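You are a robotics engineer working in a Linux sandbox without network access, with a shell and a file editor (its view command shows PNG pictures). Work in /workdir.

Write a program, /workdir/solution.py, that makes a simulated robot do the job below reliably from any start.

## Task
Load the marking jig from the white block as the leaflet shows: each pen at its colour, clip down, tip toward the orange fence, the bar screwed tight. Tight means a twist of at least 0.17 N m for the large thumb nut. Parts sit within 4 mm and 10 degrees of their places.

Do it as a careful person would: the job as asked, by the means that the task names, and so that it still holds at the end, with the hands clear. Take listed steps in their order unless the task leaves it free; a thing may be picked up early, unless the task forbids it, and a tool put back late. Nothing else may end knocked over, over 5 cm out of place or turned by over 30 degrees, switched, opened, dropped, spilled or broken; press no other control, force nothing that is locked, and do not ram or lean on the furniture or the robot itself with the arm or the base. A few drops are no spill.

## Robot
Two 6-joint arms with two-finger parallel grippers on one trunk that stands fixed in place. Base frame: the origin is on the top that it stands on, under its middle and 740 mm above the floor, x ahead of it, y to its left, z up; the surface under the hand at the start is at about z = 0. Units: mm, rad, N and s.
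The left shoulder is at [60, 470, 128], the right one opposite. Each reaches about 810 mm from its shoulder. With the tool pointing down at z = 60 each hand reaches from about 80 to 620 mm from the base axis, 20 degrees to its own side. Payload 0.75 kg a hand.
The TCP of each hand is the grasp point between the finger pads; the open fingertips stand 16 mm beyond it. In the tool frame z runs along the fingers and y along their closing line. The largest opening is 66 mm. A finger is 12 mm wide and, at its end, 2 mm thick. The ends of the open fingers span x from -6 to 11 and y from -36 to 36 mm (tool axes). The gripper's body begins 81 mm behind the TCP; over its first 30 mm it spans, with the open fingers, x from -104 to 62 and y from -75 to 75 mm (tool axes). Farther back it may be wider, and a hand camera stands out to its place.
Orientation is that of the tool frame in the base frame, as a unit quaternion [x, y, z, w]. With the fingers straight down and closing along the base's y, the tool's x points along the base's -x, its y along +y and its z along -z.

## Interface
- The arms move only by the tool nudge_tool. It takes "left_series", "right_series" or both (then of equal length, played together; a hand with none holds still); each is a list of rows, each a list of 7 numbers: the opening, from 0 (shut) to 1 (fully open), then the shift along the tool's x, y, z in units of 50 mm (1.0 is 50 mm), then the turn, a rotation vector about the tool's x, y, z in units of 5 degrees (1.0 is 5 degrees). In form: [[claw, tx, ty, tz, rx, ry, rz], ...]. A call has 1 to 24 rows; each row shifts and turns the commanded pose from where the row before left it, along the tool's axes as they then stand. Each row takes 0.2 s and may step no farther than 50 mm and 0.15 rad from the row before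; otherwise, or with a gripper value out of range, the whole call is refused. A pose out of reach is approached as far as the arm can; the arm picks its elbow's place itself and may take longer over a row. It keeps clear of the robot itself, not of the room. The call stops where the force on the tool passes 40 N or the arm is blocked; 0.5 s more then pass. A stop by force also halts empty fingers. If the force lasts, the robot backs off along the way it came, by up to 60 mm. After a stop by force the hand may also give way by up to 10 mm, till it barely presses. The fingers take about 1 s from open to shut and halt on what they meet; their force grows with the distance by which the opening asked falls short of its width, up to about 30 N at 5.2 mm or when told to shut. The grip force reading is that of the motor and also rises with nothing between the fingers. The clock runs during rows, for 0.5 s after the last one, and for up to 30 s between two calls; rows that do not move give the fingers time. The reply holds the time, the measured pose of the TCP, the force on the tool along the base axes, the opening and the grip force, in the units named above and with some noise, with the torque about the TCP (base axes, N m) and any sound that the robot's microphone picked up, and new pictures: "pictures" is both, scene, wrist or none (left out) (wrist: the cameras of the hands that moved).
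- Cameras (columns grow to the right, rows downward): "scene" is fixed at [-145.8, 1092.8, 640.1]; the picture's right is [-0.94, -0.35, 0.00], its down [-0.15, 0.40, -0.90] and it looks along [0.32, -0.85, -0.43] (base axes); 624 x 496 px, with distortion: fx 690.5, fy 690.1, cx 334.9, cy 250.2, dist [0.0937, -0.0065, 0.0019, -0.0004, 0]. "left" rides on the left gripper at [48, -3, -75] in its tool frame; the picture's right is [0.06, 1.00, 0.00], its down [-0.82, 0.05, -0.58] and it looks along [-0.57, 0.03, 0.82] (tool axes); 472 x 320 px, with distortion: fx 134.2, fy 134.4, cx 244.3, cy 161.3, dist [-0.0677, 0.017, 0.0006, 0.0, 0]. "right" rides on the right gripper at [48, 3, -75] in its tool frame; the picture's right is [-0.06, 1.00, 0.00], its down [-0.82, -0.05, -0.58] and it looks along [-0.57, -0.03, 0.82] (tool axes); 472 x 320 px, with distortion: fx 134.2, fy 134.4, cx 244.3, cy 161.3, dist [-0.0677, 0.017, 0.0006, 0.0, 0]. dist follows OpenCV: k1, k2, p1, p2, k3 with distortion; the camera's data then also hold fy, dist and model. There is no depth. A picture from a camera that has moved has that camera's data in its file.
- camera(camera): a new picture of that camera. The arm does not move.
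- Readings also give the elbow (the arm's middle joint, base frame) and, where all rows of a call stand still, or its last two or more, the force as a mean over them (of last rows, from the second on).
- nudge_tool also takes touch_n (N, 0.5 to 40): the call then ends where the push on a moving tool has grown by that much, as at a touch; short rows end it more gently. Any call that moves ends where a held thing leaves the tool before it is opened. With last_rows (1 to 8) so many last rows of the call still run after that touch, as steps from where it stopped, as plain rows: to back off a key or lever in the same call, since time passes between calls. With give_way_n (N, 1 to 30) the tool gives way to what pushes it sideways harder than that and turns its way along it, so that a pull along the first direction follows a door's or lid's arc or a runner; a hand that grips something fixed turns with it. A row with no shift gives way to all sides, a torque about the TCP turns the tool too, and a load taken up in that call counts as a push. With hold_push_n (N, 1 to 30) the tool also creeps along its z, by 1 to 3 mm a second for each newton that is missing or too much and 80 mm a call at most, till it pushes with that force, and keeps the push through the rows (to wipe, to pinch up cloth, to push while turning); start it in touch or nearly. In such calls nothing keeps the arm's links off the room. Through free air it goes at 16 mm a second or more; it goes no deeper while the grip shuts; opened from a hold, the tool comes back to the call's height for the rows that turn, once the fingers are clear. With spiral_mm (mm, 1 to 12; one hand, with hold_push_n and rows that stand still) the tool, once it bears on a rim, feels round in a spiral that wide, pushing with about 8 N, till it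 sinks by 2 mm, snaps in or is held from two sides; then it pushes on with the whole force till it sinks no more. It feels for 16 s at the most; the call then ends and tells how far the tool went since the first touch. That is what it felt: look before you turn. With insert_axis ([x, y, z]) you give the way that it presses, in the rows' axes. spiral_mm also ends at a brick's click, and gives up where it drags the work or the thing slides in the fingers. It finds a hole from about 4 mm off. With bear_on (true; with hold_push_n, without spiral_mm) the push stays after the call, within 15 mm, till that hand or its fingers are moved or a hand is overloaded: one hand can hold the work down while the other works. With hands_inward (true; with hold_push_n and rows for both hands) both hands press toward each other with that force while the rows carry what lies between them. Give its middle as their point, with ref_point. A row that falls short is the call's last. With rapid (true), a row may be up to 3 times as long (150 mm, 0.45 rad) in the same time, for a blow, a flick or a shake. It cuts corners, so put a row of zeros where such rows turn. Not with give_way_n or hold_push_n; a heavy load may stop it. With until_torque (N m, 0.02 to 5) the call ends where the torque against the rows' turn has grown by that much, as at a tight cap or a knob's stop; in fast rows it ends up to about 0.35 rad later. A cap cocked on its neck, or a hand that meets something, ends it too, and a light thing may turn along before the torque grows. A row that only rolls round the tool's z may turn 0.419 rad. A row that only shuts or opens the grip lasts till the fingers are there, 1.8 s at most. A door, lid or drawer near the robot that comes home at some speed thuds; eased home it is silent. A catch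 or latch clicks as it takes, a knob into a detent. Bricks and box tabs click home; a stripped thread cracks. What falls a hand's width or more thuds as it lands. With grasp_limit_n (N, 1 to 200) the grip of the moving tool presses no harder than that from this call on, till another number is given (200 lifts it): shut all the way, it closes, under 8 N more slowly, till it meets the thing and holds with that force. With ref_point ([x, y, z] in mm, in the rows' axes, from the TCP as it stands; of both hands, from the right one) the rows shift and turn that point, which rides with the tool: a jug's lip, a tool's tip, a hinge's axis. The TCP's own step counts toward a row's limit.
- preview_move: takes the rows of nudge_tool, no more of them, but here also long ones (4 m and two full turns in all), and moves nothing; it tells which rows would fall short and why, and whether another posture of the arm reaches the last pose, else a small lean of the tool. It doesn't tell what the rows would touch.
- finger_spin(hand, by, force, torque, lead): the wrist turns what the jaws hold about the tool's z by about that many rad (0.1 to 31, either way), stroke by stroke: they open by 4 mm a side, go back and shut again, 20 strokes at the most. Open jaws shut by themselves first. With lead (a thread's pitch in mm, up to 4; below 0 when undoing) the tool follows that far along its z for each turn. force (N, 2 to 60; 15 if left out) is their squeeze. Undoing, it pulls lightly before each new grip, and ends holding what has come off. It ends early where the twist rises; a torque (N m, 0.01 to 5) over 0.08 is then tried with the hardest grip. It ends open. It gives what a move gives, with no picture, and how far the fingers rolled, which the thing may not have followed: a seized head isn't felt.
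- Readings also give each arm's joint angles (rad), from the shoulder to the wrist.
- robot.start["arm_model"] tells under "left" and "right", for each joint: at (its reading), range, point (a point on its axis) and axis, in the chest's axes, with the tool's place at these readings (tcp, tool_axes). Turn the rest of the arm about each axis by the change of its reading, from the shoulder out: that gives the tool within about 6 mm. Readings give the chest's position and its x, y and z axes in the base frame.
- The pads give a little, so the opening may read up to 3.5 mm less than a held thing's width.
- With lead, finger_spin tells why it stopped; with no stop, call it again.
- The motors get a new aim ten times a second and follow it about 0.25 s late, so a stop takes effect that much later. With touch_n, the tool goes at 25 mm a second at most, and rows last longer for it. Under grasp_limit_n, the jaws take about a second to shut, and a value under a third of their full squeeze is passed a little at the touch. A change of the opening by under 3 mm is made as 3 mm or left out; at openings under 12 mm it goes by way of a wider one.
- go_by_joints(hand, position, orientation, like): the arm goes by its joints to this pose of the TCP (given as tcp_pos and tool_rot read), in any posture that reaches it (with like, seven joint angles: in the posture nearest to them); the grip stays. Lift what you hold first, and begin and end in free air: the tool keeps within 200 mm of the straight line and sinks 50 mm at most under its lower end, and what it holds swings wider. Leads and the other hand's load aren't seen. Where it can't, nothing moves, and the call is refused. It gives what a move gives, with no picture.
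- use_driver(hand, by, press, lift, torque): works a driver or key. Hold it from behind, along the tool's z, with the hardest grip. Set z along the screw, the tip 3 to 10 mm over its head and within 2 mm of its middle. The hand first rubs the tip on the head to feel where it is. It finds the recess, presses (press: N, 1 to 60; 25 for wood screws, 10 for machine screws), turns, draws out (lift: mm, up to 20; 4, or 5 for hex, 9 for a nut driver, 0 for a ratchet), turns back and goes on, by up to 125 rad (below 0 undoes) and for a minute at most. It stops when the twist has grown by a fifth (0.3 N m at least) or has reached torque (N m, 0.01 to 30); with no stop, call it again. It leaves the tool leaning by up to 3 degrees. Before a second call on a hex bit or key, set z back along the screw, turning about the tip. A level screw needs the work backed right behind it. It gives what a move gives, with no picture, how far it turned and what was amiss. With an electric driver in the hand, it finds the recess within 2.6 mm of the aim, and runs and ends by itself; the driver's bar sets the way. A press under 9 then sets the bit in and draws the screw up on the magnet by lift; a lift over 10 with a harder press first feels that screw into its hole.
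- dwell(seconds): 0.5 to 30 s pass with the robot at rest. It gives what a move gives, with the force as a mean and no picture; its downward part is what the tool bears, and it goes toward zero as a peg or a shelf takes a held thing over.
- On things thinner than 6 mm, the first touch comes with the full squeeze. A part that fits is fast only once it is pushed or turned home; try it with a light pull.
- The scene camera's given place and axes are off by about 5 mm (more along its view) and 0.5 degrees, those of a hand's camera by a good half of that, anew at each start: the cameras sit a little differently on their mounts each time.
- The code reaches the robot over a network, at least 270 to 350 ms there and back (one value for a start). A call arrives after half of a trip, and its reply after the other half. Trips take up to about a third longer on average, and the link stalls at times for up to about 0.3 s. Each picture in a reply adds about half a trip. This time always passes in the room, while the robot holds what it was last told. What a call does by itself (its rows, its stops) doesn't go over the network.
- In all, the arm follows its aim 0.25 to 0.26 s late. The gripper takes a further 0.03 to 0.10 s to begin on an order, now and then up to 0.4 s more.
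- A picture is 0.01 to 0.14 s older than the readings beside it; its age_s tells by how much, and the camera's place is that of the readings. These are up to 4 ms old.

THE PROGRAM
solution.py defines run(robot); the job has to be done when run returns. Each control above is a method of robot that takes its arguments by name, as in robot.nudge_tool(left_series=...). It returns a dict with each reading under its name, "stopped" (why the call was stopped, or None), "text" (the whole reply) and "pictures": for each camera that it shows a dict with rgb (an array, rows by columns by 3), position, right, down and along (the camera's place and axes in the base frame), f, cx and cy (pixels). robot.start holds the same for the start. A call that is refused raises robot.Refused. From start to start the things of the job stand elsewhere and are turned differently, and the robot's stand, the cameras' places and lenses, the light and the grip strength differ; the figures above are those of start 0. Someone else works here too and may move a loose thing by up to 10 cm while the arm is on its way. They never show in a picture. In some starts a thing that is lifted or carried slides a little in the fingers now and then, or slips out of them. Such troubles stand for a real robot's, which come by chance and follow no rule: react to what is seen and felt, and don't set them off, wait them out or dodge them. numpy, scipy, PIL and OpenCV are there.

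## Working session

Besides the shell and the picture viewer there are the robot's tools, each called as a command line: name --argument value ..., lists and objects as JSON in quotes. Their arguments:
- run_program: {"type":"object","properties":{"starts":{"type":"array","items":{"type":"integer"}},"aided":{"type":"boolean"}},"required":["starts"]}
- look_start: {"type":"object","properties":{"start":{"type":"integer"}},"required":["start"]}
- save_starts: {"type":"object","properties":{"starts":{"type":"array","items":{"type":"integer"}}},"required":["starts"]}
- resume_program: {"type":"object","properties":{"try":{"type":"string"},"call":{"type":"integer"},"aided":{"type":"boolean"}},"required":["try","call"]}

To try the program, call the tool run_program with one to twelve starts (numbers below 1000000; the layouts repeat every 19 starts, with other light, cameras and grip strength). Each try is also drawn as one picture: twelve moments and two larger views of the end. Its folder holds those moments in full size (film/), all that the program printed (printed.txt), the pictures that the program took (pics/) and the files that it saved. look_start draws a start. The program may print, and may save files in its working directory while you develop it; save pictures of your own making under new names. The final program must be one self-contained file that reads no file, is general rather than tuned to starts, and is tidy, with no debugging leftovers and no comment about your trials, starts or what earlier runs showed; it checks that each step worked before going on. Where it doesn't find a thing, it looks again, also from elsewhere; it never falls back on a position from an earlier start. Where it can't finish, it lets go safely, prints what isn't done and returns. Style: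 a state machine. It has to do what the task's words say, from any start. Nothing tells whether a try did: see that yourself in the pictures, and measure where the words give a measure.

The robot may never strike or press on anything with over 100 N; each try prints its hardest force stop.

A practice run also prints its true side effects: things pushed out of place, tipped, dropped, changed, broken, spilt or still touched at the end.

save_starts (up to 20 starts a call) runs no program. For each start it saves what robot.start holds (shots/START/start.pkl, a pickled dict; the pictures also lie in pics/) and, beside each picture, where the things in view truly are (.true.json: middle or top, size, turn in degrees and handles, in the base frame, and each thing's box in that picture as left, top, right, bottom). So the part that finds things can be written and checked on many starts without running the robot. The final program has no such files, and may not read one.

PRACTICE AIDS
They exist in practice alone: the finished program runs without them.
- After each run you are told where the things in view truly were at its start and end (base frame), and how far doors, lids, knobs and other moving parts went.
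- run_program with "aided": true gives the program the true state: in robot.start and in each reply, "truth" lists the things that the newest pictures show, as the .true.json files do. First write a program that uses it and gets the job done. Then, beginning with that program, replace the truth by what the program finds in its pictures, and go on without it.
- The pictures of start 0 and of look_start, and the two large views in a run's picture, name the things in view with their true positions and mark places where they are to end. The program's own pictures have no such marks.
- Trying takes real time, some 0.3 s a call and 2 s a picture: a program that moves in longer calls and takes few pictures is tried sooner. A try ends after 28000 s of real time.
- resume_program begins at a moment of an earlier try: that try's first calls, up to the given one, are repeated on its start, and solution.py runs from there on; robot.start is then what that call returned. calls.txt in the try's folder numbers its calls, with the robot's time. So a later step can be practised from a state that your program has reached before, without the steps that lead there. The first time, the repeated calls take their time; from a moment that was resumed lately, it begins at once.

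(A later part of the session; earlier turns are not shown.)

```bash
cd /workdir && wc -l src/*.py && cat build.sh && cat src/a_geometry.py src/b_station.py
```

```text
   366 src/a_geometry.py
   182 src/b_station.py
   445 src/c_arm.py
   318 src/d_sight.py
    67 src/dev.py
   141 src/e_grips.py
   682 src/f_job.py
    47 src/x0.py
    65 src/x1.py
    59 src/x2.py
    43 src/x3.py
    43 src/x4.py
    12 src/x5.py
     7 src/x6.py
    38 src/x7.py
    22 src/x8.py
  2537 total
#!/bin/bash
cd /workdir
cat src/[a-f]_*.py src/dev.py > lib.py
cat lib.py "$@" > solution.py
python3 -m py_compile lib.py solution.py
"""Loads the marking jig: ten pens from the white block, then the clamp bar, then the two nuts.

All places are in the station frame, which is fixed to the jig: x runs from the colour strip to the
orange fence, y towards the white block, z up from the table. Each hand finds that frame with its
own camera by matching the edges of a solid model. Units are mm, rad, N and s.
"""
import contextlib
import copy
import itertools
from collections import Counter

import cv2
import numpy as np
from scipy.ndimage import gaussian_filter1d
from scipy.spatial.transform import Rotation

X, Y, Z = np.eye(3)
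DEG = np.pi / 180


class Trouble(Exception):
    """A step did not work out."""


# ----------------------------------------------------------------------------- geometry

def unit(v):
    v = np.asarray(v, float)
    return v / np.maximum(np.linalg.norm(v, axis=-1, keepdims=True), 1e-12)


def turn(vector):
    """Rotation matrix of a rotation vector."""
    return cv2.Rodrigues(np.asarray(vector, float))[0]


def heading(angle):
    return np.array([np.cos(angle), np.sin(angle), 0.0])


def wrap(angle, period=2 * np.pi):
    return (angle + period / 2) % period - period / 2


def spread(shift, angle):
    """Covariance of a pose from the deviations of its place (mm) and its turn (degrees)."""
    return np.diag(np.r_[np.ones(3) * shift, np.ones(3) * angle * DEG] ** 2)


class Pose:
    """A frame: its origin p and its axes, the columns of R."""

    def __init__(self, p, R=np.eye(3)):
        self.p = np.array(p, float)
        self.R = np.array(R, float)

    @staticmethod
    def from_axes(p, x, z):
        """The frame with this z axis whose x axis lies nearest to x."""
        z = unit(z)
        y = unit(np.cross(z, x))
        return Pose(p, np.array([np.cross(y, z), y, z]).T)

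    def __matmul__(self, other):
        return Pose(self.p + self.R @ other.p, self.R @ other.R)

    def inverse(self):
        return Pose(-self.R.T @ self.p, self.R.T)

    def outer(self, points):
        return np.asarray(points, float) @ self.R.T + self.p

    def inner(self, points):
        return (np.asarray(points, float) - self.p) @ self.R

    def moved(self, shift):
        return Pose(self.p + shift, self.R)

    def nudged(self, step):
        """Shifted by step[:3] and turned about its own origin by step[3:], in the outer axes."""
        return Pose(self.p + step[:3], turn(step[3:]) @ self.R)

    def minus(self, other):
        """The step that nudges the other pose onto this one."""
        return np.r_[self.p - other.p, Rotation.from_matrix(self.R @ other.R.T).as_rotvec()]


class Camera:
    """One picture with its lens, its pose and a mask of the pixels that are not hidden."""

    def __init__(self, picture):
        u, _, v = np.linalg.svd(np.array([picture[k] for k in ("right", "down", "along")], float).T)
        self.pose = Pose(picture["position"], u @ v)
        self.focal = np.array([picture["f"], picture["fy"]], float)
        self.centre = np.array([picture["cx"], picture["cy"]], float)
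        self.dist = np.array(picture["dist"], float)
        self.rgb = np.asarray(picture["rgb"], np.float32)
        self.mask = np.ones(self.rgb.shape[:2], np.float32)

    def at(self, pose):
        other = copy.copy(self)
        other.pose = pose
        return other

    def distort(self, xy):
        k1, k2, p1, p2, k3 = self.dist
        x, y = xy[..., 0], xy[..., 1]
        r2 = x * x + y * y
        gain = 1 + r2 * (k1 + r2 * (k2 + r2 * k3))
        return np.stack([x * gain + 2 * p1 * x * y + p2 * (r2 + 2 * x * x),
                         y * gain + p1 * (r2 + 2 * y * y) + 2 * p2 * x * y], -1)

    def project(self, points):
        local = self.pose.inner(points)
        depth = np.maximum(local[..., 2:], np.linalg.norm(local[..., :2], axis=-1, keepdims=True) / 3 + 1e-6)
        return self.distort(local[..., :2] / depth) * self.focal + self.centre

    def rays(self, pixels):
        seen = (np.asarray(pixels, float) - self.centre) / self.focal
        xy = seen.copy()
        for _ in range(25):
            xy += 0.6 * (seen - self.distort(xy))
        return unit(np.concatenate([xy, np.ones_like(xy[..., :1])], -1) @ self.pose.R.T)

    def on_level(self, pixels, z):
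        rays = self.rays(pixels)
        return self.pose.p + rays * (z - self.pose.p[2]) / rays[..., 2:]

    def read(self, pixels):
        """Colours at these pixels, and for each 1 where it is in plain view, else 0."""
        pixels = np.asarray(pixels, np.float32)
        shape = pixels.shape[:-1]
        grid = np.clip(pixels, -9, 9999).reshape(-1, shape[-1], 2)
        colours = cv2.remap(self.rgb, grid, None, cv2.INTER_CUBIC, borderMode=cv2.BORDER_REPLICATE)
        return colours.reshape(shape + (3,)), cv2.remap(self.mask, grid, None, cv2.INTER_NEAREST).reshape(shape)

    def hide(self, outline, margin=4):
        """Masks the inside of a closed outline in space."""
        outline = np.asarray(outline, float)
        share = np.linspace(0, 1, 8, endpoint=False)[:, None]
        points = outline[:, None] + share * (np.roll(outline, -1, 0) - outline)[:, None]
        polygon = [self.project(points.reshape(-1, 3)).round().astype(np.int32)]
        self.mask = self.mask.copy()
        cv2.fillPoly(self.mask, polygon, 0)
        cv2.polylines(self.mask, polygon, True, 0, 2 * margin)

    def hide_prism(self, prism, margin=4):
        local = self.pose.inner(prism.corners)
        if local[:, 2].min() > 1:
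            hull = cv2.convexHull((local[:, :2] / local[:, 2:]).astype(np.float32), returnPoints=False)
            self.hide(prism.corners[hull[:, 0]], margin)


# ----------------------------------------------------------------------------- solid models

PAINT = dict(table=(205, 198, 203), plate=(112, 108, 120), white=(250, 243, 238), orange=(225, 120, 45),
             blue=(50, 80, 180), red=(205, 45, 55), green=(45, 140, 70), black=(50, 47, 50),
             grey=(165, 160, 170), steel=(150, 145, 152), chrome=(200, 192, 190),
             brass=(175, 135, 62), bar=(90, 87, 95), hole=(12, 12, 12),
             yellow=(228, 185, 42))
UNSHADED = ("blue", "red", "green", "black", "grey", "chrome", "brass", "bar")


class Prism:
    """A convex polygon swept along a vector and scaled. Its edges are "all", "top" (the far face's) or "none"."""

    def __init__(self, base, sweep, paint, edges="all", taper=1.0):
        near = np.array(base, float)
        far, following = near + sweep + (taper - 1) * (near - near.mean(0)), np.roll(near, -1, 0)
        self.corners = np.vstack([near, far])
        normals = unit(np.vstack([np.cross(following - near, far - near), [np.cross(*(near[1:3] - near[0]))] * 2]))
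        anchors = np.vstack([near, near[:1], far[:1]])
        self.normals = normals * np.sign(((anchors - self.corners.mean(0)) * normals).sum(1))[:, None]
        self.offsets = (self.normals * anchors).sum(1)
        self.paint = paint
        lines = np.concatenate([np.stack(ends, 1) for ends in
                                ((far, np.roll(far, -1, 0)), (near, following), (near, far))])
        self.edges = lines[:dict(all=len(lines), top=len(near), none=0)[edges]]

    def placed(self, pose):
        other = copy.copy(self)
        other.corners, other.edges = pose.outer(self.corners), pose.outer(self.edges)
        other.normals = self.normals @ pose.R.T
        other.offsets = self.offsets + other.normals @ pose.p
        return other


def box(xs, ys, zs, paint, edges="all"):
    base = [(xs[i], ys[j], zs[0]) for i, j in ((0, 0), (1, 0), (1, 1), (0, 1))]
    return Prism(base, Z * (zs[1] - zs[0]), paint, edges)


def post(x, y, radius, zs, paint, edges="all", sides=12, taper=1.0):
    radius *= 2 / (1 + np.cos(np.pi / sides))
    base = [(x, y, zs[0]) + radius * heading(2 * np.pi * i / sides) for i in range(sides)]
    return Prism(base, Z * (zs[1] - zs[0]), paint, edges, taper)


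class Edges:
    """Points on edges as a camera should see them, with the change of colour across each (0: any)."""

    def __init__(self, camera, points, directions, contrast=None):
        self.camera, self.points, self.contrast = camera, points, contrast
        self.pixels = camera.project(points)
        self.along = unit(camera.project(points + 0.1 * unit(directions)) - self.pixels)
        self.across = self.along[:, ::-1] * (-1, 1)

    def subset(self, keep):
        other = copy.copy(self)
        for name in ("points", "pixels", "along", "across", "contrast"):
            setattr(other, name, getattr(self, name)[keep])
        return other

    def slopes(self, pivot):
        """How far each edge moves across itself as all points shift and turn about the pivot."""
        gradient = np.stack([((self.camera.project(self.points + 0.05 * axis) - self.pixels) * self.across).sum(1)
                             for axis in (X, Y, Z)], 1) / 0.05
        return np.c_[gradient, np.cross(self.points - pivot, gradient)]

    def responses(self, reach):
        """Offsets across the edges, half a pixel apart, and how well the picture steps there."""
        offsets = np.arange(-reach, reach + 0.1, 0.5)
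        line = self.pixels[:, None] + offsets[:, None] * self.across[:, None]
        reads = [self.camera.read(line + k * self.along[:, None]) for k in (-1, 0, 1)]
        steps = gaussian_filter1d(sum(r[0] for r in reads) / 3, 1.2, axis=1, order=1, mode="nearest") * 2
        signed = (steps * unit(self.contrast)[:, None]).sum(2)
        return offsets, np.where(self.contrast.any(1)[:, None], signed, np.linalg.norm(steps, axis=2)) / np.sqrt(3) * reads[1][1]


class Solids:
    """Prisms that hide one another; only those of `subject` give edges."""

    def __init__(self, subject, others=()):
        prisms = list(subject) + list(others)
        counts = [len(p.normals) for p in prisms]
        self.normals = np.vstack([p.normals for p in prisms]).astype(np.float32)
        self.offsets = np.concatenate([p.offsets for p in prisms]).astype(np.float32)
        self.first = np.cumsum([0] + counts[:-1])
        self.owner = np.repeat(np.arange(len(prisms)), counts)
        self.low, self.high = (np.array([end(p.corners, 0) for p in prisms]) for end in (np.min, np.max))
        shade = np.interp(self.normals[:, 2], [-1, 0, 0.7, 1], [0.4, 0.6, 0.88, 1])
        shade[np.array([p.paint in UNSHADED for p in prisms])[self.owner]] = 0.95
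        self.colours = np.array([PAINT[p.paint] for p in prisms])[self.owner] * shade[:, None]
        self.lines = np.concatenate([p.edges for p in subject])
        self.line_owner = np.repeat(np.arange(len(subject)), [len(p.edges) for p in subject])

    def cast(self, origin, rays):
        """For each ray the distance to the first prism, that prism and the face it meets."""
        slant = rays.astype(np.float32) @ self.normals.T
        slant[np.abs(slant) < 1e-7] = 1e-7
        reach = (self.offsets - origin.astype(np.float32) @ self.normals.T) / slant
        entries = np.where(slant < 0, reach, -1e9)
        enter = np.maximum.reduceat(entries, self.first, 1)
        leave = np.minimum.reduceat(np.where(slant > 0, reach, 1e9), self.first, 1)
        enter = np.where((enter <= leave) & (enter > 0), enter, 1e9)
        prism = enter.argmin(1)
        return enter.min(1), prism, np.where(self.owner == prism[:, None], entries, -2e9).argmax(1)

    def heights(self, places):
        """Height of the surface at each place; what stands higher than the block is left aside."""
        return np.maximum(50 - self.cast(places * (1, 1, 0) + 50 * Z, np.tile(-Z, (len(places), 1)))[0], 0)

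    def clearance(self, points):
        """A lower bound of each point's distance from the prisms, 30 at most; below 0 inside one."""
        near = ((points.min(0) < self.high + 30) & (points.max(0) > self.low - 30)).all(1)[self.owner]
        first = np.flatnonzero(np.diff(self.owner[near], prepend=-1))
        heights = self.normals[near] @ points.T.astype(np.float32) - self.offsets[near, None]
        return np.maximum.reduceat(heights, first).min(0, initial=30)

    def edges(self, camera, gap):
        """The visible edges that stand out, sampled about `gap` pixels apart."""
        eye = camera.pose.p
        starts, spans = self.lines[:, 0], self.lines[:, 1] - self.lines[:, 0]
        ranges = np.maximum(np.linalg.norm(starts + spans / 2 - eye, axis=1), 30)
        counts = np.minimum(np.linalg.norm(spans, axis=1) * camera.focal[0] / ranges / gap + 0.7, 80).astype(int)
        line = np.repeat(np.arange(len(counts)), counts)
        share = (np.arange(len(line)) - np.repeat(np.cumsum(counts) - counts, counts) + 0.5) / counts[line]
        points = starts[line] + share[:, None] * spans[line]
        pixels = camera.project(points)
        keep = (camera.read(pixels)[1] > 0) & (np.abs(pixels / camera.mask.shape[::-1] - 0.5) < 0.488).all(1)
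        line, points = line[keep], points[keep]
        edges = Edges(camera, points, spans[line])
        ranges = np.linalg.norm(points - eye, axis=1)
        hits = [self.cast(eye, camera.rays(edges.pixels + k * edges.across)) for k in (-1.3, -0.15, 0.15, 1.3)]
        own = [(prism == self.line_owner[line]) & (np.abs(far - ranges) < 3) for far, prism, _ in hits[1:3]]
        unhidden = np.minimum(hits[1][0], hits[2][0]) > ranges - 3
        colours = [self.colours[face] for _, _, face in hits]
        edges.contrast = colours[2] - colours[1]
        size = np.linalg.norm(edges.contrast, axis=1) / np.sqrt(3)
        even = np.maximum(np.abs(colours[0] - colours[1]), np.abs(colours[3] - colours[2])).max(1) < 0.4 * size
        return edges.subset((own[0] | own[1]) & unhidden & even & (size > 28)
                            & (np.maximum(hits[0][0], hits[3][0]) < 1e8))


class Match:
    """Finds the rigid step that lays model edges on a picture's edges.

    `sample(step, gap)` gives the edges after a step and the pivot that they turn about. The result is
    `step` with its covariance `cov`, the number of edge points `count` and the share `good` that fit.
    """

    def __init__(self, sample, prior, reach=0):
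        self.step, self.cov, self.count, self.good = np.zeros(6), prior, 0, 0.0
        self.prior = prior
        if reach:
            self.search(*sample(self.step, 7), reach)
        for width in (3, 1.5, 1):
            self.refine(*sample(self.step, 4), width)

    def search(self, edges, pivot, reach):
        """Random search over the prior, narrowing from blurred to sharp responses."""
        if len(edges.points) < 8:
            return
        slopes = edges.slopes(pivot)
        offsets, responses = edges.responses(reach)
        responses = np.clip(responses / 12, 0, 1)
        chance, cov = np.random.default_rng(0), self.prior
        for blur in (6, 4, 2.6, 1.6):
            ridges = (gaussian_filter1d(responses, blur, axis=1, mode="constant")
                      - 0.7 * gaussian_filter1d(responses, 3 * blur, axis=1, mode="constant"))
            steps = np.vstack([self.step, self.step + chance.normal(size=(3000, 6)) @ np.linalg.cholesky(cov).T])
            columns = np.clip(((steps @ slopes.T + reach) * 2).round().astype(int), 0, len(offsets) - 1)
            best = steps[np.argsort(-ridges[np.arange(len(slopes)), columns].mean(1))[:25]]
            self.step, cov = best[0], np.cov(best.T) + 1e-3 * self.prior

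    def refine(self, edges, pivot, width):
        """Robust least squares on the strongest response near each edge point."""
        self.count, self.good = len(edges.points), 0.0
        if self.count < 8:
            return
        slopes = edges.slopes(pivot)
        offsets, responses = edges.responses(7)
        inner = responses[:, 1:-1]
        peaks = np.sqrt(np.abs(inner)) * ((inner >= responses[:, :-2]) & (inner > responses[:, 2:]) & (inner > 3.5))
        rows, stiffness, step = np.arange(self.count), np.linalg.inv(self.prior), np.zeros(6)
        for _ in range(5):
            scores = peaks * np.exp(-0.5 * ((offsets[1:-1] - (slopes @ step)[:, None]) / width) ** 2)
            k = scores.argmax(1) + 1
            a, b, c = responses[rows, k - 1], responses[rows, k], responses[rows, k + 1]
            misses = offsets[k] + 0.25 * (a - c) / np.minimum(a - 2 * b + c, -1e-6) - slopes @ step
            weights = 4 * (scores.max(1) > 0) * np.clip(b / 15, 0, 1) / (1 + (misses / (0.35 * width)) ** 2)
            self.cov = np.linalg.inv((slopes.T * weights) @ slopes + stiffness)
            step += self.cov @ ((slopes.T * weights) @ misses - stiffness @ (self.step + step))
        self.step = self.step + step
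        self.edges, self.fits = edges, (np.abs(misses) < 0.7) & (weights > 0)
        self.good = self.fits.mean()


def locate_camera(camera, sample, prior, reach):
    """Corrects the camera's pose by the edges that `sample(camera, gap)` gives."""
    def view(step, gap):
        seen = camera.at(camera.pose.nudged(-step))
        return sample(seen, gap), seen.pose.p

    match = Match(view, prior, reach)
    return camera.at(camera.pose.nudged(-match.step)), match


def locate_thing(camera, shape, pose, others, prior, reach):
    """Corrects the pose of a thing of this shape that lies among other prisms."""
    def view(step, gap):
        place = pose.nudged(step)
        return Solids([p.placed(place) for p in shape], others).edges(camera, gap * 0.6), place.p

    match = Match(view, prior, reach)
    return pose.nudged(match.step), match


# ----------------------------------------------------------------------------- the station

COLOURS = ("blue", "red", "green", "grey", "black")     # in the order in which the leaflet loads them
PLATE_TOP = 11.8
SLOT_Y = 117.0 - 26.0 * np.arange(10)
STRIP_X = 220.2
WALL_X, FENCE_X = 239.1, 384.3
STUDS = {"left": np.array([347.1, 147.0, 0]), "right": np.array([347.1, -147.0, 0])}
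STUD_SHOULDER, STUD_TOP = 34.0, 58.0
BLOCK_TOP = 47.6
HOLES = [np.array([261.0 + 42 * column, y, 0]) for y in (231.0, 279.0) for column in range(5)]
PEN_RADIUS, PEN_HALF = 5.9, 70.0
PEN_STANDING_Z, PEN_LYING_Z = 76.0, 27.4
PEN_SHOULDER_Z = 134.0
BAR_SEAT = np.array([347.1, 0, 41.0])
BAR_HALF, NUT_HALF = 5.8, 7.5
NUT_STARTED_Z, NUT_HOME_Z = 60.5, 54.7
TAPE_Y = (-307.4, -292.0)


def fixtures():
    """The table with its tape, the jig, the block, the bar's rest and the nuts' tray."""
    parts = [box((-300, 900), (-900, 560), (-5, 0), "table", "none"),
             box((209.7, 396.7), (-159.5, 159.5), (0, PLATE_TOP), "plate"),
             box((233.3, WALL_X), (-130.5, 130.5), (PLATE_TOP, 29.2), "white"),
             box((FENCE_X, 392.2), (-130.5, 130.5), (PLATE_TOP, 34), "orange"),
             box((211, 229.5), (-130.3, 130.3), (PLATE_TOP, PLATE_TOP + 0.2), "white", "top"),
             box((235.1, 455.2), (209.8, 300.1), (0, BLOCK_TOP), "white"),
             box((40, 500), TAPE_Y, (0, 0.1), "yellow", "top"),
             box((245.3, 354.9), (-239.6, -200.1), (0, 7.7), "white"),
             box((438.1, 481.9), (-129.8, 129.8), (0, 5.5), "white")]
    parts += [box((438.1, 481.9), (y - 5.8, y + 5.8), (5.5, 15.6), "white") for y in (110, -110)]
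    parts += [post(x, -220, 2.2, (7.7, 20), "steel", "none", 6) for x in (270, 330)]
    tooth = np.array([(-11, PLATE_TOP), (-11, 22.1), (-4.1, 29.1), (4.1, 29.1), (11, 22.1), (11, PLATE_TOP)])
    half_tooth = np.vstack([tooth[:3], [(0.9, 29.1), (0.9, PLATE_TOP)]])
    outlines = [tooth + (y - 13, 0) for y in SLOT_Y[:-1]]
    outlines += [(half_tooth + (130, 0)) * (side, 1) for side in (1, -1)]
    for near, far in ((269.2, 283.2), (341.0, 353.1)):
        parts += [Prism([(near, y, z) for y, z in outline], X * (far - near), "white") for outline in outlines]
    for x, y, _ in STUDS.values():
        parts.append(post(x, y, 6.8, (PLATE_TOP, STUD_SHOULDER), "steel"))
        parts.append(post(x, y, 3, (STUD_SHOULDER, STUD_TOP), "steel", "none", 8))
        parts += [post(screw, np.sign(y) * 148, 4.9, (PLATE_TOP, 14), "black", sides=10) for screw in (225.2, 382.1)]
    return parts


def pen_shape(colour):
    """A pen about its middle, with z towards its tip and x towards its clip."""
    return [post(0, 0, PEN_RADIUS, (-55.7, 50.5), colour), post(0, 0, 2.7, (-PEN_HALF, -58.7), "chrome", sides=6),
            post(0, 0, 5.6, (-58.7, -55.7), "chrome", "none", 8), post(0, 0, 5.4, (50.5, PEN_HALF), "chrome", sides=8, taper=0.25)]


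# The bar about its middle, with y along it; the nut about its middle, with its collar towards -z.
BAR = [box((-9.8, 9.8), (-159.6, 159.6), (-5.6, 6), "bar")] + [post(0, y, 3.5, (6, 6.1), "hole", "top", 8) for y in (147, -147)]
NUT = [post(0, 0, 12.3, (-3.5, 7.5), "brass", sides=16), post(0, 0, 8.3, (-7.5, -3.5), "brass"),
       post(0, 0, 3, (-7.6, 7.6), "hole", sides=8)]
SHAPES = dict(bar=BAR, nut=NUT, pen=pen_shape("grey"), **{colour: pen_shape(colour) for colour in COLOURS})


def standing(hole, clip):
    """Pose of a pen that stands in this hole with its clip at this heading."""
    return Pose.from_axes(HOLES[hole] + Z * PEN_STANDING_Z, heading(clip), -Z)


def lying(slot):
    """Pose of a pen that lies in this slot as the leaflet shows."""
    return Pose.from_axes((FENCE_X - PEN_HALF - 2.3, SLOT_Y[slot], PEN_LYING_Z), -Z, X)


def upright(place):
    """Pose of a nut whose collar rests on this place."""
    return Pose(place + Z * NUT_HALF)


def started_nut(side):
    return Pose(STUDS[side] + Z * NUT_STARTED_Z)


def balanced(camera):
    """The camera's colours with the cast taken out, so that the table comes out at 1."""
    bright = camera.rgb[camera.mask > 0]
    bright = bright[bright.sum(1) >= np.percentile(bright.sum(1), 55)]
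    return np.median(bright, 0)


def tints(colours):
    """How strongly each balanced colour is orange, blue, red or green, from 0 to 1."""
    r, g, b = np.moveaxis(colours / (colours.max(-1, keepdims=True) + 0.08), -1, 0)
    return {name: np.clip(value, 0, 1) for name, value in dict(
        orange=np.minimum((g - b - 0.08) * 8, (r - g - 0.2) * 8), blue=(b - np.maximum(r, g) - 0.15) * 6,
        red=np.minimum((r - g - 0.3) * 6, (b - g + 0.16) * 12), green=(g - np.maximum(r, b) - 0.12) * 6).items()}


def rough_station(camera):
    """Pose of the station as this camera has it, by the fence, the dark plate and the coloured strip."""
    cell, middle = 4.0, np.array([305.0, 0, 20])
    steps = np.arange(-110, 111) * cell
    grid = np.stack(np.meshgrid(steps, steps, [0.0], indexing="ij"), -1)[:, :, 0]
    patch = np.s_[68:153, 68:153]
    x, y, _ = np.moveaxis(grid[patch] + middle, -1, 0)
    wanted = [(abs(x - 388) < 8) & (abs(y) < 130), (abs(x - STRIP_X) < 10) & (abs(y) < 130),
              (abs(x - 312) < 24) & (abs(y) < 155) | (abs(x - 254) < 10) & (abs(y) < 155)]
    wanted = [(w / w.sum()).astype(np.float32) for w in wanted]
    white, best = balanced(camera), (-1.0, None)
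    for yaw in np.arange(-32, 33, 4) * DEG:
        frame = Pose(middle, turn(Z * yaw))
        colours, visible = camera.read(camera.project(frame.outer(grid)))
        tint = tints(colours / white)
        shade = (colours / white).mean(-1)
        found = [2 * tint["orange"], 1.5 * (tint["blue"] + tint["red"] + tint["green"]),
                 0.5 * ((shade < 0.75) & (shade > 0.15))]
        score = sum(cv2.matchTemplate((f * visible).astype(np.float32), w, cv2.TM_CCORR) for f, w in zip(found, wanted))
        i, j = np.unravel_index(score.argmax(), score.shape)
        if score[i, j] > best[0]:
            best = score[i, j], frame @ Pose(np.array([i - 68, j - 68, 0]) * cell - middle)
    return best[1]


class Thing:
    """A pen, the bar or a nut. Its seat is ("hole", n), ("slot", n), ("stud", side), ("studs", 0) or None."""

    def __init__(self, kind, pose, colour=None, seat=None):
        self.kind, self.pose, self.colour, self.seat = kind, pose, colour, seat

    def prisms(self, pose=None):
        return [prism.placed(pose or self.pose) for prism in SHAPES[self.colour or self.kind]]


class Station:
    """What is known of the things at the station."""

    def __init__(self):
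        self.fixtures = fixtures()
        self.strip = []                     # colour that each slot asks for
        self.things = []                    # loose things whose place is known and that no hand holds
        self.easel = Pose((466, 0, 0))      # foot of the leaflet's easel; until it is seen, as near as it can be

    def all(self, kind):
        return [thing for thing in self.things if thing.kind == kind]

    def at(self, *seat):
        return next((thing for thing in self.things if thing.seat == seat), None)

    def free_holes(self):
        return [hole for hole in range(len(HOLES)) if not self.at("hole", hole)]

    def fixed(self):
        patches = [box((STRIP_X - 6.8, STRIP_X + 6.8), (y - 9.8, y + 9.8), (PLATE_TOP, PLATE_TOP + 0.3),
                       colour.replace("grey", "table"), "top") for y, colour in zip(SLOT_Y, self.strip)]
        return self.fixtures + patches

    def loose(self, but=None):
        return [prism for thing in self.things if thing is not but for prism in thing.prisms()]

    def prisms(self, but=None):
        return self.fixed() + self.loose(but)

    def obstacles(self, but=None):
        """All that a hand must keep off, with the neighbouring station and both leaflets."""
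        wedge = np.array([(0, 0, 0), (204, 0, 280), (330, 0, 0)])
        return self.prisms(but) + [Prism(wedge - Y * 330, Y * 660, "white").placed(self.easel),
                                   Prism(wedge + (485, -380, 0), Y * -500, "white"),
                                   box((222, 440), (-800, -355), (0, 35), "white"),
                                   box((240, 420), (-800, -377), (0, 110), "white")]

    def locate(self, camera, prior, reach):
        return locate_camera(camera, Solids(self.fixed(), self.loose()).edges, prior, reach)

    def find(self, camera):
        """Locates a camera that knows nothing of where the station stands."""
        camera = camera.at(rough_station(camera).inverse() @ camera.pose)
        orbit = np.eye(6)
        orbit[:3, 3:] = np.cross(np.eye(3), camera.pose.p - (305, 0, 20)).T
        fits = []
        for shift in (0, 20, -20, 40, -40):     # the teeth repeat, so a fit may be a slot off
            seen = camera.at(camera.pose.moved(Y * shift))
            for prior in (spread(7, 3), spread(3, 1.5)):
                seen, match = self.locate(seen, orbit @ prior @ orbit.T, 24)
            fits.append((seen, match))
        return max(fits, key=lambda fit: fit[1].good * fit[1].count ** 0.25)
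```

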